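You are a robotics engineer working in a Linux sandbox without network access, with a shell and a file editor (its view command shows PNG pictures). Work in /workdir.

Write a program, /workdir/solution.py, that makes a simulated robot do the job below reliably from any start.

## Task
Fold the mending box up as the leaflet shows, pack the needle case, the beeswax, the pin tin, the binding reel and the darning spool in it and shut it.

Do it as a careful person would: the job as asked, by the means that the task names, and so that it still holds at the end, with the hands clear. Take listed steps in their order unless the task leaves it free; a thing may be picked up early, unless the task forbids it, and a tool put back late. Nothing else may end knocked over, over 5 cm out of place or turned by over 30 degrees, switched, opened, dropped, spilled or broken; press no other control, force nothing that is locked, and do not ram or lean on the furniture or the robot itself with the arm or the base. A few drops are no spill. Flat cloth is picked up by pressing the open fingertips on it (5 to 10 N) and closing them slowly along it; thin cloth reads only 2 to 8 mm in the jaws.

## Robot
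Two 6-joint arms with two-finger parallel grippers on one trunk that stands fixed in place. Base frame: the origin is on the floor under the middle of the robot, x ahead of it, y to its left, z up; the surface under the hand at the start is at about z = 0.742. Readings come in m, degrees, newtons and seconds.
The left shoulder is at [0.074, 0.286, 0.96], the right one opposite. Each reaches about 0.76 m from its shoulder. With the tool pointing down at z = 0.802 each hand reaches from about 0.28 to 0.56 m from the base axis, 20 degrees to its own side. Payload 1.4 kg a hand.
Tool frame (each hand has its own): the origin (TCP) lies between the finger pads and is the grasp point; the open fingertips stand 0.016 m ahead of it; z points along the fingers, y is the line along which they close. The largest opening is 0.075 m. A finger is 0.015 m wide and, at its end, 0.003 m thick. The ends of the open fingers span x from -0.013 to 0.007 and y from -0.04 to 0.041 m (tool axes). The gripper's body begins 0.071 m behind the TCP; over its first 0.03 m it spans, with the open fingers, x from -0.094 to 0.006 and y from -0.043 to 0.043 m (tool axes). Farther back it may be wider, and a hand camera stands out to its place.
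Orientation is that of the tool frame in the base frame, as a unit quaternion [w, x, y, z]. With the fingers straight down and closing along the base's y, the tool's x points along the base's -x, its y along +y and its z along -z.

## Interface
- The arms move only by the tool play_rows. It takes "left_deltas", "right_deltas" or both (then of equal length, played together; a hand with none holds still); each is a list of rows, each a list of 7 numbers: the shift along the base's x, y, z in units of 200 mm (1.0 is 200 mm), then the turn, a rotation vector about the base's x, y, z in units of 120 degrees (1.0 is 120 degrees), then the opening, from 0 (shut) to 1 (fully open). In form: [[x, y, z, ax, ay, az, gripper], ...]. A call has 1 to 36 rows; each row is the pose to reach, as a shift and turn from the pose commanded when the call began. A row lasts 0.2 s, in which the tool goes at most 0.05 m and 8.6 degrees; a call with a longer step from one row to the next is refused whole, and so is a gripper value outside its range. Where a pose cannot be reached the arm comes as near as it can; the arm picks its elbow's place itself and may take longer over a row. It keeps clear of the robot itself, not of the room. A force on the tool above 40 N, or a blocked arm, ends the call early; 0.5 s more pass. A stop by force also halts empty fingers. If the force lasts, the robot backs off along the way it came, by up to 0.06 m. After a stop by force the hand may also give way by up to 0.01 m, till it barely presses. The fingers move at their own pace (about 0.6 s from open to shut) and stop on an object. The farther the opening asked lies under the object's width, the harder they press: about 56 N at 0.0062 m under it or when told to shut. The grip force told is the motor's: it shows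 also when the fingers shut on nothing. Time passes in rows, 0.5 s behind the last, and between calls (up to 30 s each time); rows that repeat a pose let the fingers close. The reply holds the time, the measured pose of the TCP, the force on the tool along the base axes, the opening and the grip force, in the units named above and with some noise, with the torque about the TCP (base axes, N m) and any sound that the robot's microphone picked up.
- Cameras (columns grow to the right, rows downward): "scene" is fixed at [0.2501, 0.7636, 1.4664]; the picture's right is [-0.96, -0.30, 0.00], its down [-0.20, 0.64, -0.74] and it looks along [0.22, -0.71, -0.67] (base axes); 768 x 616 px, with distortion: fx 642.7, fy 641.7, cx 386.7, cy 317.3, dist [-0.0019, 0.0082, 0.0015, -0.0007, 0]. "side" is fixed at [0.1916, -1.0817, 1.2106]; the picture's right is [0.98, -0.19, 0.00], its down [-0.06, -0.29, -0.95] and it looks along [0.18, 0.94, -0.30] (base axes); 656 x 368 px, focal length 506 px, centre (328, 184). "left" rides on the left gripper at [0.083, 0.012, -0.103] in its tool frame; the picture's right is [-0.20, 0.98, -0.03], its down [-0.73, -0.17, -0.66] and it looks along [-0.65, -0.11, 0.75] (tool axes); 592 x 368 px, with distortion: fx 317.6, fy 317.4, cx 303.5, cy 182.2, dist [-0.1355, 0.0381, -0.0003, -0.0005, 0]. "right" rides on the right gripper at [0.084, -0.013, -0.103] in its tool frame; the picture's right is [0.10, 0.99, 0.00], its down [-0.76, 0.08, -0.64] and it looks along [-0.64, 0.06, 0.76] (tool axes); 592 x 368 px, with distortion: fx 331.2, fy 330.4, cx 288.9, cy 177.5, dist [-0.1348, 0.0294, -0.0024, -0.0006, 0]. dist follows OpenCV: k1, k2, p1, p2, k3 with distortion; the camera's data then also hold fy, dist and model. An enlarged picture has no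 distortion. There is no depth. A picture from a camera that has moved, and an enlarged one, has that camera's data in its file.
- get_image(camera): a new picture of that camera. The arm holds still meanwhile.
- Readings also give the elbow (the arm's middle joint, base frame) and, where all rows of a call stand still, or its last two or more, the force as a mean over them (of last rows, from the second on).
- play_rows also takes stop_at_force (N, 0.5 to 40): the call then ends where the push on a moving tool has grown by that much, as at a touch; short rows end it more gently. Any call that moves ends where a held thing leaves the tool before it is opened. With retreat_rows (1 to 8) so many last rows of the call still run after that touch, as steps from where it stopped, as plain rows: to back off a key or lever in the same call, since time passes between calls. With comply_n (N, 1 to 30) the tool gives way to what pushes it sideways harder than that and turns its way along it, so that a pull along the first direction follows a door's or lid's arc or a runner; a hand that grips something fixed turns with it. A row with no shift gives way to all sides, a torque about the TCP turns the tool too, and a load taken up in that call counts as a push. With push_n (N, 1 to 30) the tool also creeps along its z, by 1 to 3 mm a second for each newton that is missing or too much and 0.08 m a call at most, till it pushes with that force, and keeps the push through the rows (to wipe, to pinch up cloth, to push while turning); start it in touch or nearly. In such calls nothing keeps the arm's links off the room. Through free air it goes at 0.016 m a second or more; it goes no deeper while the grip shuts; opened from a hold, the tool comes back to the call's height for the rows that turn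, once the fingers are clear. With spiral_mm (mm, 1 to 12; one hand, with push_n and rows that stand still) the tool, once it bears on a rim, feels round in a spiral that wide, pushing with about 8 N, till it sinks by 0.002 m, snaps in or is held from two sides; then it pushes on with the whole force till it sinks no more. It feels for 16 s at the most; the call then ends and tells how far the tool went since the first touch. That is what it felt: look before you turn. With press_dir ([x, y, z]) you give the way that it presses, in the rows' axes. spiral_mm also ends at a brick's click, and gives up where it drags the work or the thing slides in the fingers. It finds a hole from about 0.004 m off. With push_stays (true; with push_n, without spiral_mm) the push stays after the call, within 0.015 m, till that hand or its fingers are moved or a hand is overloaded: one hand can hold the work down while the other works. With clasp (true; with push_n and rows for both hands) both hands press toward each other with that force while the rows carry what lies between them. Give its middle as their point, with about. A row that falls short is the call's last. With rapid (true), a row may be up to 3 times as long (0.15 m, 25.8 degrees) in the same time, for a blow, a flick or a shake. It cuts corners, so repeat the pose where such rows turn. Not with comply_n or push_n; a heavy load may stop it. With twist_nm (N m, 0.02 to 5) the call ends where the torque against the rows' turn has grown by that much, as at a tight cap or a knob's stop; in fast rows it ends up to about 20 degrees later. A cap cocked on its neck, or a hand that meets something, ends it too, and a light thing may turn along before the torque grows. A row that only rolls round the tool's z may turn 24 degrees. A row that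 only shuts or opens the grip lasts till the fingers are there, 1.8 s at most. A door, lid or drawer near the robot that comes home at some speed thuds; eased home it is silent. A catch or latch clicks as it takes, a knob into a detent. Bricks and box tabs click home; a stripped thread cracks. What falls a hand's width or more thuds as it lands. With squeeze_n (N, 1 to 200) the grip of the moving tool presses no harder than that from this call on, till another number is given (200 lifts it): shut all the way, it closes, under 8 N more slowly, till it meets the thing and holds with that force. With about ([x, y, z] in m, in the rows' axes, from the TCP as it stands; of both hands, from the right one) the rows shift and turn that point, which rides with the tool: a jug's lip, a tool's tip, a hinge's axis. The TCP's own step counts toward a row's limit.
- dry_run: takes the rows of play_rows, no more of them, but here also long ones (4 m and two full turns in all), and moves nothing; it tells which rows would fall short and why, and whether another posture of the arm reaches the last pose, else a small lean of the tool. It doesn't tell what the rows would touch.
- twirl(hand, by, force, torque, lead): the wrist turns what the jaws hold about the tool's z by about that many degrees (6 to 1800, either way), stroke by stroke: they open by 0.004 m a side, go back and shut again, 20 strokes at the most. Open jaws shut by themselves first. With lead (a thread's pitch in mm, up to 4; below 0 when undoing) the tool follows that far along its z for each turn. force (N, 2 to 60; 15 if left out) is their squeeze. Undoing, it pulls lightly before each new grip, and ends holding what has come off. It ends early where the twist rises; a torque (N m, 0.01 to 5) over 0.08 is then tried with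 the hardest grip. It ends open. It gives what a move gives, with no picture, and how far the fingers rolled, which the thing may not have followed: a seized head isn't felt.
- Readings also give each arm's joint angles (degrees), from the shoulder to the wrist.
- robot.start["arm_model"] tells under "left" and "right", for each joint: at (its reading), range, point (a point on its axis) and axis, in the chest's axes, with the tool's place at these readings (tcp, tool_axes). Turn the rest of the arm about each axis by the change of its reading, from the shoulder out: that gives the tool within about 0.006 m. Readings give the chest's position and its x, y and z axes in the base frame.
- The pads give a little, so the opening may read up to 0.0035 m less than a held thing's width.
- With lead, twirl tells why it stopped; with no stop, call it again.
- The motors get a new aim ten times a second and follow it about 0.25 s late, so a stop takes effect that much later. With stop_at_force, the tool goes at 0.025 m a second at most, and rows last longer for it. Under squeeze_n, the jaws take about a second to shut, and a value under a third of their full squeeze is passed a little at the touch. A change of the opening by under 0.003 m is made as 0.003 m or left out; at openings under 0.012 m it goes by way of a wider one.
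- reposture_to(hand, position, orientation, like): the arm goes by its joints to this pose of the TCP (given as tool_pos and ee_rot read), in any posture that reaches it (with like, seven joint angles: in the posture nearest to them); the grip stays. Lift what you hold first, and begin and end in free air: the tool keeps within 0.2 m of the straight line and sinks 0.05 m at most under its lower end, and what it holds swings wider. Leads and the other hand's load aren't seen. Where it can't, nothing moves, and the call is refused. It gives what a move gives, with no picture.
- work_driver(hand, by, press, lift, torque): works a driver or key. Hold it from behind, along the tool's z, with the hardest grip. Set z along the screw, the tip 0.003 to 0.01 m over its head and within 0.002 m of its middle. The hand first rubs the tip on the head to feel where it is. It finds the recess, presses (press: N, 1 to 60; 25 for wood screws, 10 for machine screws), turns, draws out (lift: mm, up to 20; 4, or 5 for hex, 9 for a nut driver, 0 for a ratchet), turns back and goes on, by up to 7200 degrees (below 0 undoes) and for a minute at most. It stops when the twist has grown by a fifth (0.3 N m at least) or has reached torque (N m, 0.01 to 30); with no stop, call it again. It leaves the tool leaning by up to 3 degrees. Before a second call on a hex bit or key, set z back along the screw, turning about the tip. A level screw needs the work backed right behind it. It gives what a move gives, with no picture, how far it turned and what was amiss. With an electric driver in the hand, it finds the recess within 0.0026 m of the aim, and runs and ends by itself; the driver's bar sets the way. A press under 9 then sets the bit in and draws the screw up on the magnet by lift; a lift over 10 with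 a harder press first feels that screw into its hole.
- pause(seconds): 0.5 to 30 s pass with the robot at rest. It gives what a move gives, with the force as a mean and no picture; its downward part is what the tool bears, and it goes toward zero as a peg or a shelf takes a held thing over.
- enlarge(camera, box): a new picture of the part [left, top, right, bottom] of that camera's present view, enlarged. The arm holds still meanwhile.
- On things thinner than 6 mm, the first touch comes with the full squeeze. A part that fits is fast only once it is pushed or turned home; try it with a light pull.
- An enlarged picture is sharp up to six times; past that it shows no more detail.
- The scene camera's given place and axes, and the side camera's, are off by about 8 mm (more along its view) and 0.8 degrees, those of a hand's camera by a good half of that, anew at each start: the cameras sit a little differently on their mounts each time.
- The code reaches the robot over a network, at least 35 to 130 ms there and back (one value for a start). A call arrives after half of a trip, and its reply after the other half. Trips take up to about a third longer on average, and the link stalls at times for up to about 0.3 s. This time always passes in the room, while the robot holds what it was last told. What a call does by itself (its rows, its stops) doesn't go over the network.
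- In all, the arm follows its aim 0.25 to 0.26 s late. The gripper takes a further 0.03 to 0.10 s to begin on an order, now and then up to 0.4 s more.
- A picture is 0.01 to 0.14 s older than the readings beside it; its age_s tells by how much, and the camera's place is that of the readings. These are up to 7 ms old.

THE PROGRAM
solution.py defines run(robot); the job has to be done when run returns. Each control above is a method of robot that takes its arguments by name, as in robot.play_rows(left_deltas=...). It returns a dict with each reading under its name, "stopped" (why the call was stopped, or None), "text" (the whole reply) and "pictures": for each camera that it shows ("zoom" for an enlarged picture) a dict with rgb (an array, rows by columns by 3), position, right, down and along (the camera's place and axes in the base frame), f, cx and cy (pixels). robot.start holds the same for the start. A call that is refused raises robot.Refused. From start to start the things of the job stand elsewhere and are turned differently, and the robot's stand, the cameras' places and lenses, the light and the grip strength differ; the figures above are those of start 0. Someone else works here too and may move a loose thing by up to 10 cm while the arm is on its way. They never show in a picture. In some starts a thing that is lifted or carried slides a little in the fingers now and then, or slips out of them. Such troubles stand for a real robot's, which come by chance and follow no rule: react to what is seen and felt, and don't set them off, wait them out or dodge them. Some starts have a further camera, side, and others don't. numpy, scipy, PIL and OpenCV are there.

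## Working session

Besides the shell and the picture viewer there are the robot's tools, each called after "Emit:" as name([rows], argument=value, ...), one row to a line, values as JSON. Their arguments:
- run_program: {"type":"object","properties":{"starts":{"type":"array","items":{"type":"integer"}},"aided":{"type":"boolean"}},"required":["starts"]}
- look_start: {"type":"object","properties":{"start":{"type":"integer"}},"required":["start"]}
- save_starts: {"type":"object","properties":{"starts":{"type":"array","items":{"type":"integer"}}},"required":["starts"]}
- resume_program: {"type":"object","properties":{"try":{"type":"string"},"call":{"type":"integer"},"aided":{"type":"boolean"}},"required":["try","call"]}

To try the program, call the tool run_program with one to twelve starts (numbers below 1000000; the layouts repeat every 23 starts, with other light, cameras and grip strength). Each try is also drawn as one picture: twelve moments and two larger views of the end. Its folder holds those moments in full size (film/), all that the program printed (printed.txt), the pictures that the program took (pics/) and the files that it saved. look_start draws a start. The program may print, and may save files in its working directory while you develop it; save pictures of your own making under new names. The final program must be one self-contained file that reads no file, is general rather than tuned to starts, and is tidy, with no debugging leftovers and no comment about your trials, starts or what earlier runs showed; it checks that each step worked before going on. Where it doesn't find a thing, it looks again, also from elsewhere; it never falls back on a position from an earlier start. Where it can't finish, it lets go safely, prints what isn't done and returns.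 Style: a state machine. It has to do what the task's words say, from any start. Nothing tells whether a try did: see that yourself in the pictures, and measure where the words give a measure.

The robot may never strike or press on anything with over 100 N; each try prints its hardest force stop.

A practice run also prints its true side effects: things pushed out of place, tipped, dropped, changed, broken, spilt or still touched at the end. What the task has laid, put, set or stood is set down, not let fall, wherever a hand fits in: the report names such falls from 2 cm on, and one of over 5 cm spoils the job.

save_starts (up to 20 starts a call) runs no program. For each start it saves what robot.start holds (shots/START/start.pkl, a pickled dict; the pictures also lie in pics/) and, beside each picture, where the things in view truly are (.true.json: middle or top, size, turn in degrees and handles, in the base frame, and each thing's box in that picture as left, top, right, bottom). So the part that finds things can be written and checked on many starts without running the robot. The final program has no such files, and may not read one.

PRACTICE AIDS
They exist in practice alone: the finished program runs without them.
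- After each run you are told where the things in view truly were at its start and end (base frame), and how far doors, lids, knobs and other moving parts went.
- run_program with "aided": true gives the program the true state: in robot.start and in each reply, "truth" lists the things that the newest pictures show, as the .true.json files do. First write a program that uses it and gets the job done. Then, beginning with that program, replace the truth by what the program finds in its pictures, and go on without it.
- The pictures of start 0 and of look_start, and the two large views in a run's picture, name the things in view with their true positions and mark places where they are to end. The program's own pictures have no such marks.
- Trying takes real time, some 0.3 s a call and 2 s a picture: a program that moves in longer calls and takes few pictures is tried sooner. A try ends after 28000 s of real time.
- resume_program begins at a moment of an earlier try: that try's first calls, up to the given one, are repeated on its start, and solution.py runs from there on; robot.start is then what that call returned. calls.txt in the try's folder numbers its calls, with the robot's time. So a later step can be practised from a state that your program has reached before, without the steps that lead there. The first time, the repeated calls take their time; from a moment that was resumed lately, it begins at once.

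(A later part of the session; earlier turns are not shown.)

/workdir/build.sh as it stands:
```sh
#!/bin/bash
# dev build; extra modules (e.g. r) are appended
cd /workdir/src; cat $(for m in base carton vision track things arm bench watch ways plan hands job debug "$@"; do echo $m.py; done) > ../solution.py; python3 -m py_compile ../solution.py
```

```bash
cd /workdir; tail -n +6 /tmp/bash_jobs.1000/e9039534709a/stdout; rm -rf src_069; cp -r src src_069; ./build.sh; df -h /workdir | tail -1
```

```text
# 0 cpu 71 sim 985 moves 9 min merit [0.32, 0.46, 0.51]
# 1 cpu 107 sim 1027 moves 14 min merit [0.01, 0.3, 0.39]
# 10 cpu 103 sim 1001 moves 13 min merit [0.34, 0.53, 0.54]
# 11 cpu 83 sim 1042 moves 12 min merit [0.44, 0.46, 0.51]
# 12 cpu 90 sim 1030 moves 11 min merit [0.44, 0.46, 0.61]
# 13 cpu 92 sim 956 moves 10 min merit [0.45, 0.51, 0.52]
# 14 cpu 93 sim 953 moves 9 min merit [0.01, 0.47, 0.47]
# 15 cpu 103 sim 945 moves 9 min merit [0.33, 0.46, 0.49]
# 16 cpu 121 sim 964 moves 11 min merit [0.34, 0.48, 0.58]
# 17 cpu 74 sim 935 moves 8 min merit [0.6, 0.61, 0.61]
# 18 cpu 77 sim 939 moves 8 min merit [0.44, 0.46, 0.61]
# 19 cpu 120 sim 1001 moves 11 min merit [0.34, 0.45, 0.51]
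# 20 cpu 76 sim 956 moves 10 min merit [0.31, 0.47, 0.61]
# 21 cpu 136 sim 1011 moves 16 min merit [0.16, 0.29, 0.3]
# 22 cpu 101 sim 1025 moves 11 min merit [0.41, 0.44, 0.6]
# 3 cpu 98 sim 951 moves 12 min merit [0.41, 0.48, 0.51]
# 4 cpu 130 sim 1068 moves 14 min merit [0.3, 0.54, 0.61]
# 5 cpu 81 sim 978 moves 11 min merit [0.55, 0.61, 0.65]
# 6 cpu 60 sim 944 moves 7 min merit [0.33, 0.52, 0.53]
# 7 cpu 99 sim 972 moves 12 min merit [0.35, 0.51, 0.57]
# 8 cpu 77 sim 957 moves 9 min merit [0.33, 0.34, 0.46]
# 9 cpu 99 sim 1002 moves 13 min merit [0.46, 0.6, 0.61]
/dev/vda        252G   24G   58G  30% /
```

Emit:
run_program(starts=[288,289,290,291,292,293,294,295,297,298], aided=true)

```text
start 288: the program ran to its end; ended at 1693 s after 1004 calls; force stops 0; side effects: none; picture: runs/069_start288/film.png
truly, at the start (base frame, m): mending box middle [0.426, 0.171, 0.733], turned 3.0 degrees; needle case middle [0.516, -0.272, 0.751], turned -38.0 degrees; mending box inside top [0.426, 0.172, 0.735], turned 3.0 degrees; beeswax middle [0.582, -0.306, 0.751], turned -44.0 degrees; pin tin middle [0.568, -0.16, 0.752], turned -144.0 degrees; binding reel middle [0.49, -0.198, 0.751], turned -115.0 degrees; darning spool middle [0.578, -0.217, 0.757], turned -13.0 degrees; mending box left front ear middle [0.318, 0.065, 0.733], turned to -0.0 degrees (shut 90.0, open 0.0); mending box left side middle [0.313, 0.166, 0.733], turned to 0.0 degrees (shut 90.0, open 0.0); mending box wall top middle [0.432, 0.048, 0.733], turned to -0.0 degrees (shut 90.0, open 0.0); mending box inner wall middle [0.433, 0.023, 0.733], turned to 0.0 degrees (shut 90.0, open 0.0); mending box front wall middle [0.43, 0.073, 0.733], turned to -0.0 degrees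 (shut 90.0, open 0.0); mending box left back ear middle [0.309, 0.263, 0.733], turned to 0.0 degrees (shut 90.0, open 0.0); mending box right front ear middle [0.543, 0.076, 0.733], turned to -0.0 degrees (shut 90.0, open 0.0); mending box back wall middle [0.422, 0.269, 0.733], turned to -0.0 degrees (shut 90.0, open 0.0); mending box right side middle [0.539, 0.176, 0.733], turned to 0.0 degrees (shut 90.0, open 0.0)
truly, at the end (base frame, m): mending box middle [0.342, 0.118, 0.733], turned -10.0 degrees; needle case middle [0.299, 0.16, 0.745], turned 140.0 degrees; mending box inside top [0.342, 0.12, 0.735], turned -10.0 degrees; beeswax middle [0.394, 0.142, 0.745], turned 170.0 degrees; pin tin middle [0.383, 0.085, 0.745], turned 116.0 degrees; binding reel middle [0.291, 0.098, 0.744], turned 71.0 degrees; darning spool middle [0.342, 0.124, 0.751], turned -128.0 degrees; mending box left back ear middle [0.288, 0.202, 0.755], turned to 89.5 degrees (shut 90.0, open 0.0); mending box back wall middle [0.355, 0.194, 0.755], turned to 87.2 degrees (shut 90.0, open 0.0); mending box left lid wing middle [0.256, 0.138, 0.757], turned to 88.0 degrees (shut 90.0, open 0.0); mending box left side middle [0.251, 0.134, 0.755], turned to 89.6 degrees (shut 90.0, open 0.0)
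truly, parts that move: mending box left front ear turns from 90 (shut) to 0 (open) degrees: -0 at the start, -14.8 to 154.5 on the way, 89.5 at the end; mending box left side turns from 90 (shut) to 0 (open) degrees: 0 at the start, -0.4 to 143.1 on the way, 89.6 at the end; mending box wall top turns from 90 (shut) to 0 (open) degrees: -0 at the start, -0 to 98.9 on the way, 85.6 at the end; mending box inner wall turns from 90 (shut) to 0 (open) degrees: 0 at the start, 0 to 109.3 on the way, 93.4 at the end; mending box front wall turns from 90 (shut) to 0 (open) degrees: -0 at the start, -0.2 to 91.4 on the way, 89.3 at the end; mending box left back ear turns from 90 (shut) to 0 (open) degrees: 0 at the start, -12.4 to 146.1 on the way, 89.5 at the end; mending box right front ear turns from 90 (shut) to 0 (open) degrees: -0 at the start, -0.9 to 156.1 on the way, 89.5 at the end; mending box back wall turns from 90 (shut) to 0 (open) degrees: -0 at the start, -1 to 90.6 on the way, 87.2 at the end
The box is folded, packed and shut.

start 289: the program ran to its end; ended at 1559 s after 987 calls; force stops 0; side effects: none; picture: runs/069_start289/film.png
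truly, at the start (base frame, m): mending box middle [0.473, 0.153, 0.747], turned 33.0 degrees; needle case middle [0.399, -0.18, 0.763], turned 40.0 degrees; mending box inside top [0.472, 0.155, 0.748], turned 33.0 degrees; beeswax middle [0.412, -0.118, 0.764], turned -23.0 degrees; pin tin middle [0.474, -0.137, 0.764], turned -2.0 degrees; binding reel middle [0.525, -0.177, 0.764], turned -115.0 degrees; darning spool middle [0.453, -0.211, 0.768], turned -62.0 degrees; mending box left back ear middle [0.325, 0.173, 0.747], turned to 0.0 degrees (shut 90.0, open 0.0); mending box left side middle [0.378, 0.091, 0.747], turned to 0.0 degrees (shut 90.0, open 0.0); mending box left lid wing middle [0.28, 0.259, 0.747], turned to 0.0 degrees (shut 90.0, open 0.0); mending box left front ear middle [0.434, 0.007, 0.747], turned to -0.0 degrees (shut 90.0, open 0.0); mending box back wall middle [0.419, 0.235, 0.747], turned to -0.0 degrees (shut 90.0, open 0.0); mending box lid middle [0.368, 0.313, 0.747], turned to -0.0 degrees (shut 90.0, open 0.0); mending box front wall middle [0.527, 0.071, 0.747], turned to -0.0 degrees (shut 90.0, open 0.0); mending box wall top middle [0.541, 0.051, 0.747], turned to -0.0 degrees (shut 90.0, open 0.0); mending box lid flap middle [0.319, 0.387, 0.747], turned to 0.0 degrees (shut 90.0, open 0.0)
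truly, at the end (base frame, m): mending box middle [0.423, 0.12, 0.747], turned 43.0 degrees; needle case middle [0.473, 0.129, 0.757], turned 73.0 degrees; mending box inside top [0.422, 0.121, 0.748], turned 43.0 degrees; beeswax middle [0.438, 0.174, 0.758], turned 163.0 degrees; pin tin middle [0.369, 0.113, 0.758], turned 72.0 degrees; binding reel middle [0.408, 0.069, 0.758], turned -27.0 degrees; darning spool middle [0.421, 0.119, 0.762], turned -125.0 degrees; mending box back wall middle [0.371, 0.177, 0.769], turned to 87.3 degrees (shut 90.0, open 0.0); mending box right back ear middle [0.423, 0.219, 0.769], turned to 89.8 degrees (shut 90.0, open 0.0); mending box left back ear middle [0.324, 0.128, 0.769], turned to 89.9 degrees (shut 90.0, open 0.0)
truly, parts that move: mending box left back ear turns from 90 (shut) to 0 (open) degrees: 0 at the start, -15.8 to 158.5 on the way, 89.9 at the end; mending box left side turns from 90 (shut) to 0 (open) degrees: 0 at the start, -0.6 to 144.3 on the way, 88.5 at the end; mending box left lid wing turns from 90 (shut) to 0 (open) degrees: 0 at the start, 0 to 145.4 on the way, 87.4 at the end; mending box left front ear turns from 90 (shut) to 0 (open) degrees: -0 at the start, -18.5 to 155.9 on the way, 89.5 at the end; mending box back wall turns from 90 (shut) to 0 (open) degrees: -0 at the start, -1.1 to 90.7 on the way, 87.3 at the end; mending box lid turns from 90 (shut) to 0 (open) degrees: -0 at the start, -1.6 to 94.4 on the way, 94.4 at the end; mending box front wall turns from 90 (shut) to 0 (open) degrees: -0 at the start, -0 to 91 on the way, 89.4 at the end; mending box wall top turns from 90 (shut) to 0 (open) degrees: -0 at the start, -0 to 98.7 on the way, 80.7 at the end
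The box is folded, packed and shut.

start 290: the program ran to its end; ended at 1620 s after 999 calls; force stops 1, the hardest at 40 N; side effects: none; picture: runs/069_start290/film.png
truly, at the start (base frame, m): mending box middle [0.38, 0.154, 0.745], turned -36.0 degrees; needle case middle [0.476, -0.129, 0.76], turned -119.0 degrees; mending box inside top [0.381, 0.156, 0.746], turned -36.0 degrees; beeswax middle [0.421, -0.1, 0.762], turned 120.0 degrees; pin tin middle [0.404, -0.264, 0.763], turned 38.0 degrees; binding reel middle [0.463, -0.225, 0.761], turned 106.0 degrees; darning spool middle [0.368, -0.212, 0.766], turned 19.0 degrees; mending box front wall middle [0.322, 0.075, 0.745], turned to -0.0 degrees (shut 90.0, open 0.0); mending box wall top middle [0.307, 0.055, 0.745], turned to -0.0 degrees (shut 90.0, open 0.0); mending box inner wall middle [0.293, 0.035, 0.745], turned to 0.0 degrees (shut 90.0, open 0.0); notions board middle [0.432, -0.185, 0.748], turned 160.0 degrees; mending box left front ear middle [0.23, 0.14, 0.745], turned to -0.0 degrees (shut 90.0, open 0.0); mending box right front ear middle [0.412, 0.006, 0.745], turned to -0.0 degrees (shut 90.0, open 0.0); mending box left side middle [0.289, 0.221, 0.745], turned to 0.0 degrees (shut 90.0, open 0.0); mending box right side middle [0.472, 0.087, 0.745], turned to 0.0 degrees (shut 90.0, open 0.0); mending box back wall middle [0.439, 0.233, 0.745], turned to -0.0 degrees (shut 90.0, open 0.0)
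truly, at the end (base frame, m): mending box middle [0.387, 0.289, 0.745], turned -149.0 degrees; needle case middle [0.385, 0.282, 0.755], turned 122.0 degrees; mending box inside top [0.388, 0.288, 0.746], turned -149.0 degrees; beeswax middle [0.446, 0.283, 0.756], turned 91.0 degrees; pin tin middle [0.367, 0.237, 0.758], turned 140.0 degrees; binding reel middle [0.335, 0.286, 0.756], turned -134.0 degrees; darning spool middle [0.412, 0.333, 0.761], turned 94.0 degrees; mending box right front ear middle [0.294, 0.318, 0.767], turned to 89.5 degrees (shut 90.0, open 0.0); mending box wall top middle [0.349, 0.352, 0.788], turned to 91.0 degrees (shut 90.0, open 0.0); mending box front wall middle [0.347, 0.355, 0.767], turned to 89.3 degrees (shut 90.0, open 0.0); mending box inner wall middle [0.351, 0.349, 0.767], turned to 88.1 degrees (shut 90.0, open 0.0); mending box lid flap middle [0.353, 0.345, 0.765], turned to 84.6 degrees (shut 90.0, open 0.0); mending box right side middle [0.309, 0.242, 0.767], turned to 89.5 degrees (shut 90.0, open 0.0); mending box right lid wing middle [0.315, 0.24, 0.769], turned to 87.9 degrees (shut 90.0, open 0.0); notions board middle [0.433, -0.186, 0.748], turned 160.0 degrees; mending box lid middle [0.391, 0.283, 0.785], turned to 94.9 degrees (shut 90.0, open 0.0)
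truly, parts that move: mending box front wall turns from 90 (shut) to 0 (open) degrees: -0 at the start, -0 to 91 on the way, 89.3 at the end; mending box wall top turns from 90 (shut) to 0 (open) degrees: -0 at the start, -0 to 98.8 on the way, 91 at the end; mending box inner wall turns from 90 (shut) to 0 (open) degrees: 0 at the start, 0 to 110.1 on the way, 88.1 at the end; mending box left front ear turns from 90 (shut) to 0 (open) degrees: -0 at the start, -18.8 to 159.1 on the way, 89.5 at the end; mending box right front ear turns from 90 (shut) to 0 (open) degrees: -0 at the start, -8.4 to 155.2 on the way, 89.5 at the end; mending box left side turns from 90 (shut) to 0 (open) degrees: 0 at the start, 0 to 144.4 on the way, 89.5 at the end; mending box right side turns from 90 (shut) to 0 (open) degrees: 0 at the start, -0.5 to 144.8 on the way, 89.5 at the end; mending box back wall turns from 90 (shut) to 0 (open) degrees: -0 at the start, -1.2 to 90.6 on the way, 87.2 at the end
The box is folded, packed and shut.

start 291: the program ran to its end; ended at 1810 s after 1030 calls; force stops 0; side effects: none; picture: runs/069_start291/film.png
truly, at the start (base frame, m): mending box middle [0.429, 0.131, 0.738], turned -84.0 degrees; needle case middle [0.561, -0.161, 0.755], turned -140.0 degrees; mending box inside top [0.431, 0.131, 0.74], turned -84.0 degrees; beeswax middle [0.521, -0.253, 0.755], turned -96.0 degrees; pin tin middle [0.437, -0.237, 0.756], turned -166.0 degrees; binding reel middle [0.414, -0.116, 0.756], turned 93.0 degrees; darning spool middle [0.47, -0.139, 0.76], turned 156.0 degrees; mending box inner wall middle [0.282, 0.115, 0.738], turned to 0.0 degrees (shut 90.0, open 0.0); mending box wall top middle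 [0.307, 0.117, 0.738], turned to -0.0 degrees (shut 90.0, open 0.0); mending box right front ear middle [0.342, 0.008, 0.738], turned to -0.0 degrees (shut 90.0, open 0.0); mending box front wall middle [0.331, 0.12, 0.738], turned to -0.0 degrees (shut 90.0, open 0.0); mending box right side middle [0.442, 0.019, 0.738], turned to 0.0 degrees (shut 90.0, open 0.0); mending box left front ear middle [0.317, 0.232, 0.738], turned to -0.0 degrees (shut 90.0, open 0.0); notions board middle [0.486, -0.185, 0.741], turned 50.0 degrees; mending box left side middle [0.416, 0.244, 0.738], turned to 0.0 degrees (shut 90.0, open 0.0); mending box right back ear middle [0.539, 0.03, 0.738], turned to 0.0 degrees (shut 90.0, open 0.0)
truly, at the end (base frame, m): mending box middle [0.377, 0.209, 0.738], turned -141.0 degrees; needle case middle [0.328, 0.205, 0.749], turned -140.0 degrees; mending box inside top [0.378, 0.208, 0.74], turned -141.0 degrees; beeswax middle [0.387, 0.21, 0.749], turned -81.0 degrees; pin tin middle [0.397, 0.261, 0.75], turned 124.0 degrees; binding reel middle [0.361, 0.157, 0.75], turned 55.0 degrees; darning spool middle [0.433, 0.217, 0.754], turned 134.0 degrees; mending box wall top middle [0.331, 0.266, 0.782], turned to 80.4 degrees (shut 90.0, open 0.0); mending box front wall middle [0.329, 0.269, 0.76], turned to 89.4 degrees (shut 90.0, open 0.0); mending box inner wall middle [0.333, 0.263, 0.762], turned to 98.5 degrees (shut 90.0, open 0.0); mending box left front ear middle [0.381, 0.307, 0.76], turned to 89.5 degrees (shut 90.0, open 0.0); mending box lid flap middle [0.336, 0.26, 0.76], turned to 85.0 degrees (shut 90.0, open 0.0); mending box lid middle [0.382, 0.204, 0.779], turned to 94.6 degrees (shut 90.0, open 0.0); mending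 box left side middle [0.448, 0.267, 0.76], turned to 89.5 degrees (shut 90.0, open 0.0); mending box left lid wing middle [0.448, 0.261, 0.763], turned to 88.4 degrees (shut 90.0, open 0.0); mending box right side middle [0.306, 0.151, 0.76], turned to 89.5 degrees (shut 90.0, open 0.0)
truly, parts that move: mending box inner wall turns from 90 (shut) to 0 (open) degrees: 0 at the start, 0 to 109.1 on the way, 98.5 at the end; mending box wall top turns from 90 (shut) to 0 (open) degrees: -0 at the start, -0 to 98.6 on the way, 80.4 at the end; mending box right front ear turns from 90 (shut) to 0 (open) degrees: -0 at the start, -12.5 to 151 on the way, 89.5 at the end; mending box front wall turns from 90 (shut) to 0 (open) degrees: -0 at the start, -0 to 90.9 on the way, 89.4 at the end; mending box right side turns from 90 (shut) to 0 (open) degrees: 0 at the start, 0 to 143.2 on the way, 89.5 at the end; mending box left front ear turns from 90 (shut) to 0 (open) degrees: -0 at the start, -20.2 to 153.1 on the way, 89.5 at the end; mending box left side turns from 90 (shut) to 0 (open) degrees: 0 at the start, 0 to 144.9 on the way, 89.5 at the end; mending box right back ear turns from 90 (shut) to 0 (open) degrees: 0 at the start, -16.1 to 155.3 on the way, 89.5 at the end
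The box is folded, packed and shut.

start 292: the program ran to its end; ended at 1551 s after 1020 calls; force stops 0; side effects: none; picture: runs/069_start292/film.png
truly, at the start (base frame, m): mending box middle [0.405, 0.317, 0.732], turned 12.0 degrees; needle case middle [0.405, -0.018, 0.749], turned -128.0 degrees; mending box inside top [0.404, 0.318, 0.734], turned 12.0 degrees; beeswax middle [0.388, 0.054, 0.75], turned 118.0 degrees; pin tin middle [0.328, -0.003, 0.75], turned -63.0 degrees; binding reel middle [0.269, -0.001, 0.75], turned -15.0 degrees; darning spool middle [0.316, 0.072, 0.756], turned -108.0 degrees; mending box left side middle [0.294, 0.293, 0.732], turned to 0.0 degrees (shut 90.0, open 0.0); notions board middle [0.351, 0.023, 0.735], turned 94.0 degrees; mending box left back ear middle [0.274, 0.388, 0.732], turned to 0.0 degrees (shut 90.0, open 0.0); mending box left front ear middle [0.316, 0.195, 0.732], turned to -0.0 degrees (shut 90.0, open 0.0); mending box front wall middle [0.426, 0.221, 0.732], turned to -0.0 degrees (shut 90.0, open 0.0); mending box back wall middle [0.384, 0.413, 0.732], turned to -0.0 degrees (shut 90.0, open 0.0); mending box wall top middle [0.431, 0.196, 0.732], turned to -0.0 degrees (shut 90.0, open 0.0); mending box inner wall middle [0.436, 0.172, 0.732], turned to 0.0 degrees (shut 90.0, open 0.0); mending box left lid wing middle [0.263, 0.484, 0.732], turned to 0.0 degrees (shut 90.0, open 0.0)
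truly, at the end (base frame, m): mending box middle [0.372, 0.349, 0.732], turned -156.0 degrees; needle case middle [0.371, 0.344, 0.743], turned 24.0 degrees; mending box inside top [0.373, 0.347, 0.734], turned -156.0 degrees; beeswax middle [0.4, 0.386, 0.744], turned -36.0 degrees; pin tin middle [0.32, 0.352, 0.744], turned 7.0 degrees; binding reel middle [0.341, 0.298, 0.744], turned -96.0 degrees; darning spool middle [0.427, 0.337, 0.75], turned -84.0 degrees; mending box right lid wing middle [0.294, 0.308, 0.756], turned to 88.1 degrees (shut 90.0, open 0.0); mending box right side middle [0.288, 0.311, 0.754], turned to 89.5 degrees (shut 90.0, open 0.0); mending box right back ear middle [0.341, 0.254, 0.754], turned to 89.4 degrees (shut 90.0, open 0.0); mending box lid middle [0.375, 0.342, 0.773], turned to 94.7 degrees (shut 90.0, open 0.0); mending box right front ear middle [0.283, 0.389, 0.754], turned to 89.5 degrees (shut 90.0, open 0.0); mending box back wall middle [0.404, 0.278, 0.754], turned to 87.2 degrees (shut 90.0, open 0.0); mending box wall top middle [0.342, 0.416, 0.776], turned to 83.6 degrees (shut 90.0, open 0.0); mending box lid flap middle [0.345, 0.408, 0.753], turned to 84.9 degrees (shut 90.0, open 0.0); mending box inner wall middle [0.343, 0.412, 0.755], turned to 95.4 degrees (shut 90.0, open 0.0)
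truly, parts that move: mending box left side turns from 90 (shut) to 0 (open) degrees: 0 at the start, -0.3 to 143.6 on the way, 89.5 at the end; mending box left back ear turns from 90 (shut) to 0 (open) degrees: 0 at the start, -13.4 to 152.1 on the way, 89.3 at the end; mending box left front ear turns from 90 (shut) to 0 (open) degrees: -0 at the start, -16.7 to 145.4 on the way, 89.5 at the end; mending box front wall turns from 90 (shut) to 0 (open) degrees: -0 at the start, -0 to 91.2 on the way, 89.3 at the end; mending box back wall turns from 90 (shut) to 0 (open) degrees: -0 at the start, -1.2 to 90.6 on the way, 87.2 at the end; mending box wall top turns from 90 (shut) to 0 (open) degrees: -0 at the start, -0 to 97.9 on the way, 83.6 at the end; mending box inner wall turns from 90 (shut) to 0 (open) degrees: 0 at the start, 0 to 108.7 on the way, 95.4 at the end; mending box left lid wing turns from 90 (shut) to 0 (open) degrees: 0 at the start, 0 to 148.1 on the way, 87.5 at the end
The box is folded, packed and shut.

start 293: the program ran to its end; ended at 1685 s after 1054 calls; force stops 0; side effects: none; picture: runs/069_start293/film.png
truly, at the start (base frame, m): mending box middle [0.341, 0.143, 0.747], turned -96.0 degrees; needle case middle [0.351, -0.123, 0.764], turned -152.0 degrees; mending box inside top [0.342, 0.143, 0.748], turned -96.0 degrees; beeswax middle [0.426, -0.11, 0.764], turned 164.0 degrees; pin tin middle [0.451, -0.177, 0.765], turned 144.0 degrees; binding reel middle [0.448, -0.232, 0.765], turned -92.0 degrees; darning spool middle [0.366, -0.196, 0.768], turned -109.0 degrees; mending box right front ear middle [0.229, 0.041, 0.747], turned to -0.0 degrees (shut 90.0, open 0.0); mending box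 right side middle [0.329, 0.03, 0.747], turned to 0.0 degrees (shut 90.0, open 0.0); mending box front wall middle [0.243, 0.153, 0.747], turned to -0.0 degrees (shut 90.0, open 0.0); mending box wall top middle [0.218, 0.156, 0.747], turned to -0.0 degrees (shut 90.0, open 0.0); mending box inner wall middle [0.194, 0.159, 0.747], turned to 0.0 degrees (shut 90.0, open 0.0); mending box right back ear middle [0.426, 0.02, 0.747], turned to 0.0 degrees (shut 90.0, open 0.0); mending box back wall middle [0.438, 0.132, 0.747], turned to -0.0 degrees (shut 90.0, open 0.0); notions board middle [0.42, -0.166, 0.75], turned -163.0 degrees; mending box left front ear middle [0.253, 0.266, 0.747], turned to -0.0 degrees (shut 90.0, open 0.0)
truly, at the end (base frame, m): mending box middle [0.382, 0.238, 0.747], turned -145.0 degrees; needle case middle [0.405, 0.288, 0.758], turned -25.0 degrees; mending box inside top [0.383, 0.236, 0.748], turned -145.0 degrees; beeswax middle [0.379, 0.233, 0.758], turned -145.0 degrees; pin tin middle [0.364, 0.188, 0.759], turned 89.0 degrees; binding reel middle [0.33, 0.235, 0.759], turned 21.0 degrees; darning spool middle [0.434, 0.239, 0.763], turned -59.0 degrees; mending box wall top middle [0.34, 0.298, 0.79], turned to 81.1 degrees (shut 90.0, open 0.0); mending box front wall middle [0.338, 0.301, 0.768], turned to 89.4 degrees (shut 90.0, open 0.0); mending box right front ear middle [0.287, 0.261, 0.768], turned to 89.5 degrees (shut 90.0, open 0.0); mending box inner wall middle [0.342, 0.295, 0.77], turned to 97.9 degrees (shut 90.0, open 0.0); mending box lid flap middle [0.345, 0.291, 0.768], turned to 85.0 degrees (shut 90.0, open 0.0); mending box lid middle [0.386, 0.232, 0.787], turned to 94.6 degrees (shut 90.0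, open 0.0); mending box right side middle [0.306, 0.185, 0.768], turned to 89.5 degrees (shut 90.0, open 0.0); mending box right lid wing middle [0.313, 0.184, 0.771], turned to 88.1 degrees (shut 90.0, open 0.0); mending box left side middle [0.457, 0.29, 0.768], turned to 89.5 degrees (shut 90.0, open 0.0)
truly, parts that move: mending box right front ear turns from 90 (shut) to 0 (open) degrees: -0 at the start, -9.4 to 147.8 on the way, 89.5 at the end; mending box right side turns from 90 (shut) to 0 (open) degrees: 0 at the start, 0 to 141.6 on the way, 89.5 at the end; mending box front wall turns from 90 (shut) to 0 (open) degrees: -0 at the start, -0 to 91.5 on the way, 89.4 at the end; mending box wall top turns from 90 (shut) to 0 (open) degrees: -0 at the start, -0 to 98 on the way, 81.1 at the end; mending box inner wall turns from 90 (shut) to 0 (open) degrees: 0 at the start, 0 to 108.7 on the way, 97.9 at the end; mending box right back ear turns from 90 (shut) to 0 (open) degrees: 0 at the start, -11.9 to 154.2 on the way, 89.4 at the end; mending box back wall turns from 90 (shut) to 0 (open) degrees: -0 at the start, -1.2 to 90.6 on the way, 87.2 at the end; mending box left front ear turns from 90 (shut) to 0 (open) degrees: -0 at the start, -7.5 to 156.9 on the way, 89.5 at the end
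The box is folded, packed and shut.

start 294: the program ran to its end; ended at 1612 s after 986 calls; force stops 0; side effects: none; picture: runs/069_start294/film.png
truly, at the start (base frame, m): mending box middle [0.409, 0.192, 0.742], turned -49.0 degrees; needle case middle [0.517, -0.211, 0.759], turned -22.0 degrees; mending box inside top [0.41, 0.193, 0.743], turned -49.0 degrees; beeswax middle [0.515, -0.129, 0.759], turned 44.0 degrees; pin tin middle [0.575, -0.125, 0.76], turned -82.0 degrees; binding reel middle [0.665, -0.204, 0.76], turned 63.0 degrees; darning spool middle [0.608, -0.204, 0.763], turned -128.0 degrees; mending box wall top middle [0.316, 0.111, 0.742], turned to -0.0 degrees (shut 90.0, open 0.0); mending box inner wall middle [0.298, 0.095, 0.742], turned to 0.0 degrees (shut 90.0, open 0.0); mending box front wall middle [0.335, 0.127, 0.742], turned to -0.0 degrees (shut 90.0, open 0.0); mending box left front ear middle [0.259, 0.211, 0.742], turned to -0.0 degrees (shut 90.0, open 0.0); mending box right front ear middle [0.408, 0.041, 0.742], turned to -0.0 degrees (shut 90.0, open 0.0); mending box left side middle [0.335, 0.277, 0.742], turned to 0.0 degrees (shut 90.0, open 0.0); mending box right side middle [0.483, 0.106, 0.742], turned to 0.0 degrees (shut 90.0, open 0.0); mending box back wall middle [0.483, 0.256, 0.742], turned to -0.0 degrees (shut 90.0, open 0.0); mending box left back ear middle [0.408, 0.341, 0.742], turned to 0.0 degrees (shut 90.0, open 0.0)
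truly, at the end (base frame, m): mending box middle [0.381, 0.178, 0.742], turned -137.0 degrees; needle case middle [0.33, 0.165, 0.753], turned -78.0 degrees; mending box inside top [0.383, 0.177, 0.743], turned -137.0 degrees; beeswax middle [0.367, 0.121, 0.753], turned 43.0 degrees; pin tin middle [0.437, 0.184, 0.754], turned -9.0 degrees; binding reel middle [0.384, 0.175, 0.754], turned 90.0 degrees; darning spool middle [0.398, 0.229, 0.757], turned -130.0 degrees; mending box wall top middle [0.331, 0.232, 0.785], turned to 85.2 degrees (shut 90.0, open 0.0); mending box front wall middle [0.329, 0.235, 0.764], turned to 89.3 degrees (shut 90.0, open 0.0); mending box left front ear middle [0.379, 0.276, 0.764], turned to 89.5 degrees (shut 90.0, open 0.0); mending box inner wall middle [0.334, 0.229, 0.764], turned to 93.8 degrees (shut 90.0, open 0.0); mending box lid flap middle [0.337, 0.226, 0.761], turned to 84.1 degrees (shut 90.0, open 0.0); mending box right front ear middle [0.284, 0.188, 0.764], turned to 89.5 degrees (shut 90.0, open 0.0); mending box lid middle [0.386, 0.173, 0.782], turned to 95.4 degrees (shut 90.0, open 0.0); mending box left side middle [0.449, 0.241, 0.764], turned to 89.7 degrees (shut 90.0, open 0.0); mending box left lid wing middle [0.449, 0.234, 0.765], turned to 87.5 degrees (shut 90.0, open 0.0)
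truly, parts that move: mending box wall top turns from 90 (shut) to 0 (open) degrees: -0 at the start, -0 to 98.7 on the way, 85.2 at the end; mending box inner wall turns from 90 (shut) to 0 (open) degrees: 0 at the start, 0 to 109.6 on the way, 93.8 at the end; mending box front wall turns from 90 (shut) to 0 (open) degrees: -0 at the start, -0 to 91 on the way, 89.3 at the end; mending box left front ear turns from 90 (shut) to 0 (open) degrees: -0 at the start, -6.8 to 153.9 on the way, 89.5 at the end; mending box right front ear turns from 90 (shut) to 0 (open) degrees: -0 at the start, -1 to 161.5 on the way, 89.5 at the end; mending box left side turns from 90 (shut) to 0 (open) degrees: 0 at the start, 0 to 144.2 on the way, 89.7 at the end; mending box right side turns from 90 (shut) to 0 (open) degrees: 0 at the start, 0 to 142.9 on the way, 89.7 at the end; mending box back wall turns from 90 (shut) to 0 (open) degrees: -0 at the start, -1 to 90.6 on the way, 87.2 at the end
The box is folded, packed and shut.

start 295: the program ran to its end; ended at 1727 s after 1027 calls; force stops 0; side effects: none; picture: runs/069_start295/film.png
truly, at the start (base frame, m): mending box middle [0.388, 0.129, 0.747], turned -101.0 degrees; needle case middle [0.606, -0.18, 0.763], turned -46.0 degrees; mending box inside top [0.39, 0.128, 0.748], turned -101.0 degrees; beeswax middle [0.555, -0.248, 0.763], turned -33.0 degrees; pin tin middle [0.486, -0.228, 0.764], turned 47.0 degrees; binding reel middle [0.425, -0.123, 0.764], turned -127.0 degrees; darning spool middle [0.509, -0.139, 0.768], turned 8.0 degrees; mending box front wall middle [0.292, 0.147, 0.747], turned to -0.0 degrees (shut 90.0, open 0.0); mending box wall top middle [0.267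, 0.152, 0.747], turned to -0.0 degrees (shut 90.0, open 0.0); mending box right front ear middle [0.268, 0.037, 0.747], turned to -0.0 degrees (shut 90.0, open 0.0); mending box inner wall middle [0.243, 0.157, 0.747], turned to 0.0 degrees (shut 90.0, open 0.0); mending box right side middle [0.367, 0.018, 0.747], turned to 0.0 degrees (shut 90.0, open 0.0); mending box left front ear middle [0.312, 0.259, 0.747], turned to -0.0 degrees (shut 90.0, open 0.0); mending box left side middle [0.41, 0.24, 0.747], turned to 0.0 degrees (shut 90.0, open 0.0); mending box back wall middle [0.485, 0.11, 0.747], turned to -0.0 degrees (shut 90.0, open 0.0); mending box right back ear middle [0.463, -0.001, 0.747], turned to 0.0 degrees (shut 90.0, open 0.0)
truly, at the end (base frame, m): mending box middle [0.389, 0.153, 0.747], turned -135.0 degrees; needle case middle [0.394, 0.154, 0.757], turned 45.0 degrees; mending box inside top [0.39, 0.152, 0.748], turned -135.0 degrees; beeswax middle [0.378, 0.1, 0.758], turned -15.0 degrees; pin tin middle [0.446, 0.163, 0.758], turned 60.0 degrees; binding reel middle [0.404, 0.204, 0.759], turned -67.0 degrees; darning spool middle [0.336, 0.141, 0.762], turned 8.0 degrees; mending box wall top middle [0.337, 0.205, 0.79], turned to 82.6 degrees (shut 90.0, open 0.0); mending box left front ear middle [0.383, 0.251, 0.768], turned to 89.5 degrees (shut 90.0, open 0.0); mending box front wall middle [0.335, 0.208, 0.768], turned to 89.4 degrees (shut 90.0, open 0.0); mending box inner wall middle [0.34, 0.203, 0.769], turned to 96.7 degrees (shut 90.0, open 0.0); mending box lid flap middle [0.343, 0.199, 0.767], turned to 84.4 degrees (shut 90.0, open 0.0); mending box right front ear middle [0.292, 0.16, 0.768], turned to 89.5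 degrees (shut 90.0, open 0.0); mending box lid middle [0.394, 0.148, 0.787], turned to 94.9 degrees (shut 90.0, open 0.0); mending box left side middle [0.454, 0.218, 0.768], turned to 89.5 degrees (shut 90.0, open 0.0); mending box left lid wing middle [0.455, 0.211, 0.771], turned to 87.5 degrees (shut 90.0, open 0.0)
truly, parts that move: mending box front wall turns from 90 (shut) to 0 (open) degrees: -0 at the start, -0 to 91 on the way, 89.4 at the end; mending box wall top turns from 90 (shut) to 0 (open) degrees: -0 at the start, -0 to 98.7 on the way, 82.6 at the end; mending box right front ear turns from 90 (shut) to 0 (open) degrees: -0 at the start, -10.2 to 153.4 on the way, 89.5 at the end; mending box inner wall turns from 90 (shut) to 0 (open) degrees: 0 at the start, 0 to 109.5 on the way, 96.7 at the end; mending box right side turns from 90 (shut) to 0 (open) degrees: 0 at the start, 0 to 142.3 on the way, 89.5 at the end; mending box left front ear turns from 90 (shut) to 0 (open) degrees: -0 at the start, -6.6 to 152.1 on the way, 89.5 at the end; mending box left side turns from 90 (shut) to 0 (open) degrees: 0 at the start, -0.1 to 144.6 on the way, 89.5 at the end; mending box back wall turns from 90 (shut) to 0 (open) degrees: -0 at the start, -1.1 to 90.6 on the way, 87.2 at the end
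The box is folded, packed and shut.

start 297: the program ran to its end; ended at 1594 s after 1009 calls; force stops 0; side effects: none; picture: runs/069_start297/film.png
truly, at the start (base frame, m): mending box middle [0.307, 0.326, 0.74], turned -86.0 degrees; needle case middle [0.523, -0.055, 0.757], turned 166.0 degrees; mending box inside top [0.309, 0.326, 0.741], turned -86.0 degrees; beeswax middle [0.425, -0.105, 0.757], turned 150.0 degrees; pin tin middle [0.404, -0.001, 0.758], turned 119.0 degrees; binding reel middle [0.428, 0.043, 0.756], turned -106.0 degrees; darning spool middle [0.508, -0.005, 0.762], turned -179.0 degrees; mending box back wall middle [0.405, 0.332, 0.74], turned to -0.0 degrees (shut 90.0, open 0.0); mending box right back ear middle [0.412, 0.219, 0.74], turned to 0.0 degrees (shut 90.0, open 0.0); mending box right side middle [0.314, 0.213, 0.74], turned to 0.0 degrees (shut 90.0, open 0.0); mending box left back ear middle [0.397, 0.445, 0.74], turned to 0.0 degrees (shut 90.0, open 0.0); mending box left side middle [0.299, 0.438, 0.74], turned to 0.0 degrees (shut 90.0, open 0.0); mending box lid middle [0.498, 0.338, 0.74], turned to 0.0 degrees (shut 90.0, open 0.0); mending box front wall middle [0.209, 0.319, 0.74], turned to -0.0 degrees (shut 90.0, open 0.0); mending box wall top middle [0.184, 0.317, 0.74], turned to -0.0 degrees (shut 90.0, open 0.0); mending box right lid wing middle [0.507, 0.235, 0.74], turned to 0.0 degrees (shut 90.0, open 0.0)
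truly, at the end (base frame, m): mending box middle [0.384, 0.313, 0.74], turned -151.0 degrees; needle case middle [0.443, 0.305, 0.751], turned 179.0 degrees; mending box inside top [0.385, 0.311, 0.741], turned -151.0 degrees; beeswax middle [0.416, 0.359, 0.751], turned -151.0 degrees; pin tin middle [0.327, 0.31, 0.753], turned 105.0 degrees; binding reel middle [0.358, 0.259, 0.751], turned 152.0 degrees; darning spool middle [0.388, 0.311, 0.756], turned -58.0 degrees; mending box wall top middle [0.349, 0.377, 0.783], turned to 80.6 degrees (shut 90.0, open 0.0); mending box right front ear middle [0.292, 0.346, 0.762], turned to 89.5 degrees (shut 90.0, open 0.0); mending box front wall middle [0.347, 0.38, 0.761], turned to 89.4 degrees (shut 90.0, open 0.0); mending box inner wall middle [0.35, 0.374, 0.763], turned to 98.3 degrees (shut 90.0, open 0.0); mending box lid flap middle [0.353, 0.37, 0.761], turned to 85.1 degrees (shut 90.0, open 0.0); mending box right side middle [0.304, 0.268, 0.761], turned to 89.4 degrees (shut 90.0, open 0.0); mending box right lid wing middle [0.31, 0.266, 0.764], turned to 88.3 degrees (shut 90.0, open 0.0); mending box lid middle [0.388, 0.307, 0.781], turned to 94.5 degrees (shut 90.0, open 0.0); mending box left front ear middle [0.405, 0.408, 0.762], turned to 89.5 degrees (shut 90.0, open 0.0)
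truly, parts that move: mending box back wall turns from 90 (shut) to 0 (open) degrees: -0 at the start, -1.2 to 90.6 on the way, 87.2 at the end; mending box right back ear turns from 90 (shut) to 0 (open) degrees: 0 at the start, -17.3 to 149.7 on the way, 89.6 at the end; mending box right side turns from 90 (shut) to 0 (open) degrees: 0 at the start, 0 to 145.1 on the way, 89.4 at the end; mending box left back ear turns from 90 (shut) to 0 (open) degrees: 0 at the start, -19.1 to 150 on the way, 89.5 at the end; mending box left side turns from 90 (shut) to 0 (open) degrees: 0 at the start, -0.2 to 145.7 on the way, 89.4 at the end; mending box lid turns from 90 (shut) to 0 (open) degrees: 0 at the start, -1.5 to 94.5 on the way, 94.5 at the end; mending box front wall turns from 90 (shut) to 0 (open) degrees: -0 at the start, -0 to 90.7 on the way, 89.4 at the end; mending box wall top turns from 90 (shut) to 0 (open) degrees: -0 at the start, -0 to 98.1 on the way, 80.6 at the end
The box is folded, packed and shut.

start 298: the program ran to its end; ended at 1781 s after 1146 calls; force stops 0; side effects: none; picture: runs/069_start298/film.png
truly, at the start (base frame, m): mending box middle [0.345, 0.325, 0.742], turned -40.0 degrees; needle case middle [0.536, 0.024, 0.76], turned -130.0 degrees; mending box inside top [0.346, 0.326, 0.744], turned -40.0 degrees; beeswax middle [0.569, -0.059, 0.761], turned -64.0 degrees; pin tin middle [0.484, -0.066, 0.76], turned 91.0 degrees; binding reel middle [0.414, -0.052, 0.76], turned -169.0 degrees; darning spool middle [0.463, 0.018, 0.766], turned 148.0 degrees; mending box front wall middle [0.282, 0.25, 0.742], turned to -0.0 degrees (shut 90.0, open 0.0); mending box right front ear middle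 [0.367, 0.175, 0.742], turned to -0.0 degrees (shut 90.0, open 0.0); mending box wall top middle [0.266, 0.231, 0.742], turned to -0.0 degrees (shut 90.0, open 0.0); mending box inner wall middle [0.25, 0.212, 0.742], turned to 0.0 degrees (shut 90.0, open 0.0); mending box right side middle [0.431, 0.252, 0.742], turned to 0.0 degrees (shut 90.0, open 0.0); mending box left front ear middle [0.194, 0.321, 0.742], turned to -0.0 degrees (shut 90.0, open 0.0); mending box left side middle [0.259, 0.398, 0.742], turned to 0.0 degrees (shut 90.0, open 0.0); mending box back wall middle [0.409, 0.4, 0.742], turned to -0.0 degrees (shut 90.0, open 0.0); mending box right back ear middle [0.494, 0.327, 0.742], turned to 0.0 degrees (shut 90.0, open 0.0)
truly, at the end (base frame, m): mending box middle [0.391, 0.271, 0.742], turned -146.0 degrees; needle case middle [0.412, 0.316, 0.754], turned -26.0 degrees; mending box inside top [0.392, 0.27, 0.744], turned -146.0 degrees; beeswax middle [0.384, 0.263, 0.755], turned 34.0 degrees; pin tin middle [0.364, 0.216, 0.754], turned -146.0 degrees; binding reel middle [0.444, 0.272, 0.753], turned -132.0 degrees; darning spool middle [0.34, 0.269, 0.759], turned -59.0 degrees; mending box wall top middle [0.35, 0.332, 0.785], turned to 91.2 degrees (shut 90.0, open 0.0); mending box right front ear middle [0.297, 0.296, 0.764], turned to 89.5 degrees (shut 90.0, open 0.0); mending box front wall middle [0.348, 0.335, 0.764], turned to 89.3 degrees (shut 90.0, open 0.0); mending box inner wall middle [0.352, 0.329, 0.764], turned to 87.8 degrees (shut 90.0, open 0.0); mending box lid flap middle [0.355, 0.325, 0.763], turned to 84.7 degrees (shut 90.0, open 0.0); mending box left front ear middle [0.404, 0.368, 0.764], turned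 to 89.5 degrees (shut 90.0, open 0.0); mending box right side middle [0.315, 0.22, 0.764], turned to 89.5 degrees (shut 90.0, open 0.0); mending box right lid wing middle [0.322, 0.218, 0.766], turned to 87.8 degrees (shut 90.0, open 0.0); mending box lid middle [0.395, 0.265, 0.783], turned to 94.8 degrees (shut 90.0, open 0.0)
truly, parts that move: mending box front wall turns from 90 (shut) to 0 (open) degrees: -0 at the start, -0.1 to 90.9 on the way, 89.3 at the end; mending box right front ear turns from 90 (shut) to 0 (open) degrees: -0 at the start, -7.3 to 152.8 on the way, 89.5 at the end; mending box wall top turns from 90 (shut) to 0 (open) degrees: -0 at the start, -0 to 98.6 on the way, 91.2 at the end; mending box inner wall turns from 90 (shut) to 0 (open) degrees: 0 at the start, 0 to 110.1 on the way, 87.8 at the end; mending box right side turns from 90 (shut) to 0 (open) degrees: 0 at the start, -0.5 to 144.3 on the way, 89.5 at the end; mending box left front ear turns from 90 (shut) to 0 (open) degrees: -0 at the start, -22.4 to 157.3 on the way, 89.5 at the end; mending box left side turns from 90 (shut) to 0 (open) degrees: 0 at the start, 0 to 145.7 on the way, 89.5 at the end; mending box back wall turns from 90 (shut) to 0 (open) degrees: -0 at the start, -1.2 to 90.6 on the way, 87.2 at the end
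The box is folded, packed and shut.
```

```bash
cd /workdir; for d in runs/069_*; do echo "== $d"; grep -h -E "STUCK|  item |REPLY|astray|END" $d/log.txt | grep -v "heard: click" | cut -c1-170; done | head -150
```

```text
== runs/069_start288
[885 1516s]   item beeswax None [0. 0. 0.]
[1004 1689s] END | TRUE [0.342, 0.118, 0.733] -10.0 0 back=87.2 rearL=89.5 sideL=89.6 wingL=88
== runs/069_start289
[207 362s]    astray left [12.01  0.33] [ 2.09 -0.08  4.64]
[238 397s]   REPLY ['stopped in row 2 (left hand): the held thing left the tool; the commanded pose is now the measured one']
[246 408s]    astray left [9.26 0.22] [ 7.64 -3.21  6.81]
[573 905s]   REPLY ['stopped in row 2 (right hand): the held thing left the tool; the commanded pose is now the measured one']
[598 938s]    astray left [8.98 1.99] [ 0.58 -0.24 -1.3 ]
[866 1393s]   item pin tin None [0. 0. 0.]
[890 1458s]    astray right [10.83  0.98] [5.11 2.15 8.43]
[987 1554s] END | TRUE [0.423, 0.12, 0.747] 43.0 0 back=87.3 rearL=89.9 rearR=89.8
== runs/069_start290
[516 857s]   REPLY ['stopped in row 1 (right hand): the held thing left the tool; the commanded pose is now the measured one']
[526 866s]   REPLY ['stopped in row 1 (left hand): the force on the tool passed its limit at 40 N (the readings are from after the stop); the commanded pose is now the me
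[526 866s] STUCK lock the front wall the move was cut short: stopped in row 1 (left hand): the force on the tool passed its limit at 40 N (the readings are from after the
[529 874s]    astray right [15.91  3.7 ] [0. 0. 0.]
[534 883s]    astray left [6.28 2.02] [0. 0. 0.]
[861 1426s]   item darning spool 1/0.2 t0 [ 5.22 -1.39  1.12]
[884 1458s]   item beeswax None [0. 0. 0.]
[999 1620s] END | TRUE [0.387, 0.289, 0.745] -149.0 0 earR=89.5 flap=84.6 front=89.3 inner=88.1 lid=94.9 sideR=89.5 top=91 wingR=87.9
== runs/069_start291
[803 1457s]   item beeswax 1/0.4 t0 [-9.77 -1.5   1.39]
[887 1594s]   item pin tin None [0. 0. 0.]
[1030 1810s] END | TRUE [0.377, 0.209, 0.738] -141.0 0 earL=89.5 flap=85 front=89.4 inner=98.5 lid=94.6 sideL=89.5 sideR=89.5 top=80.4 wingL=88.4
== runs/069_start292
[17 25s]    astray left [6.79 2.27] [0. 0. 0.]
[21 30s]    astray left [6.7  2.73] [0. 0. 0.]
[66 104s]    astray left [5.74 2.26] [0. 0. 0.]
[70 109s]    astray left [6.08 2.35] [0. 0. 0.]
[97 151s]    astray left [8.28 1.53] [1.54 0.07 2.49]
[149 223s]   REPLY ['stopped in row 2 (left hand): the held thing left the tool; the commanded pose is now the measured one']
[739 1164s]    astray left [8.1  0.53] [-1.79 -1.23  0.77]
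[1020 1547s] END | TRUE [0.372, 0.349, 0.732] -156.0 0 back=87.2 earR=89.5 flap=84.9 inner=95.4 lid=94.7 rearR=89.4 sideR=89.5 top=83.6 wingR=88.1
== runs/069_start293
[930 1535s]   item binding reel None [0. 0. 0.]
[1054 1684s] END | TRUE [0.382, 0.238, 0.747] -145.0 0 earR=89.5 flap=85 front=89.4 inner=97.9 lid=94.6 sideL=89.5 sideR=89.5 top=81.1 wingR=88.1
== runs/069_start294
[986 1612s] END | TRUE [0.381, 0.178, 0.742] -137.0 0 earL=89.5 earR=89.5 flap=84.1 front=89.3 inner=93.8 lid=95.4 sideL=89.7 top=85.2 wingL=87.5
== runs/069_start295
[88 183s] STUCK raise the side walls the crease earL has not bent
[192 338s]   REPLY ['stopped in row 2 (right hand): the held thing left the tool; the commanded pose is now the measured one']
[916 1585s]   item darning spool None [0. 0. 0.]
[1027 1723s] END | TRUE [0.389, 0.153, 0.747] -135.0 0 earL=89.5 earR=89.5 flap=84.4 front=89.4 inner=96.7 lid=94.9 sideL=89.5 top=82.6 wingL=87.5
== runs/069_start297
[1009 1590s] END | TRUE [0.384, 0.313, 0.74] -151.0 0 earL=89.5 earR=89.5 flap=85.1 front=89.4 inner=98.3 lid=94.5 sideR=89.4 top=80.6 wingR=88.3
== runs/069_start298
[132 217s]   REPLY ['stopped in row 2 (left hand): the held thing left the tool; the commanded pose is now the measured one']
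[880 1412s]   item beeswax 1/0.3 t0 [  9.91 -14.11  -0.32]
[882 1414s]   item beeswax 1/0.6 t0 [ 7.32 -7.82  3.14]
[910 1455s]    astray left [8.44 0.3 ] [ 4.59 -1.27  4.75]
[913 1457s]   item needle case 1/0.3 t0 [ 6.13 -5.04  0.26]
[939 1496s]   item darning spool 1/0.7 t0 [ 7.3  -2.43  1.97]
[968 1538s]   item pin tin 1/0.2 t0 [ 4.45 -9.54 -0.13]
[982 1558s]    astray left [11.82  0.25] [-1.92  4.46 -9.04]
[999 1580s]   item binding reel 1/0.2 t0 [ 7.26 -4.3  -1.19]
[1022 1612s]   item beeswax None [0. 0. 0.]
[1022 1612s]   item pin tin None [0. 0. 0.]
[1146 1781s] END | TRUE [0.391, 0.271, 0.742] -146.0 0 earL=89.5 earR=89.5 flap=84.7 front=89.3 inner=87.8 lid=94.8 sideR=89.5 top=91.2 wingR=87.8
```

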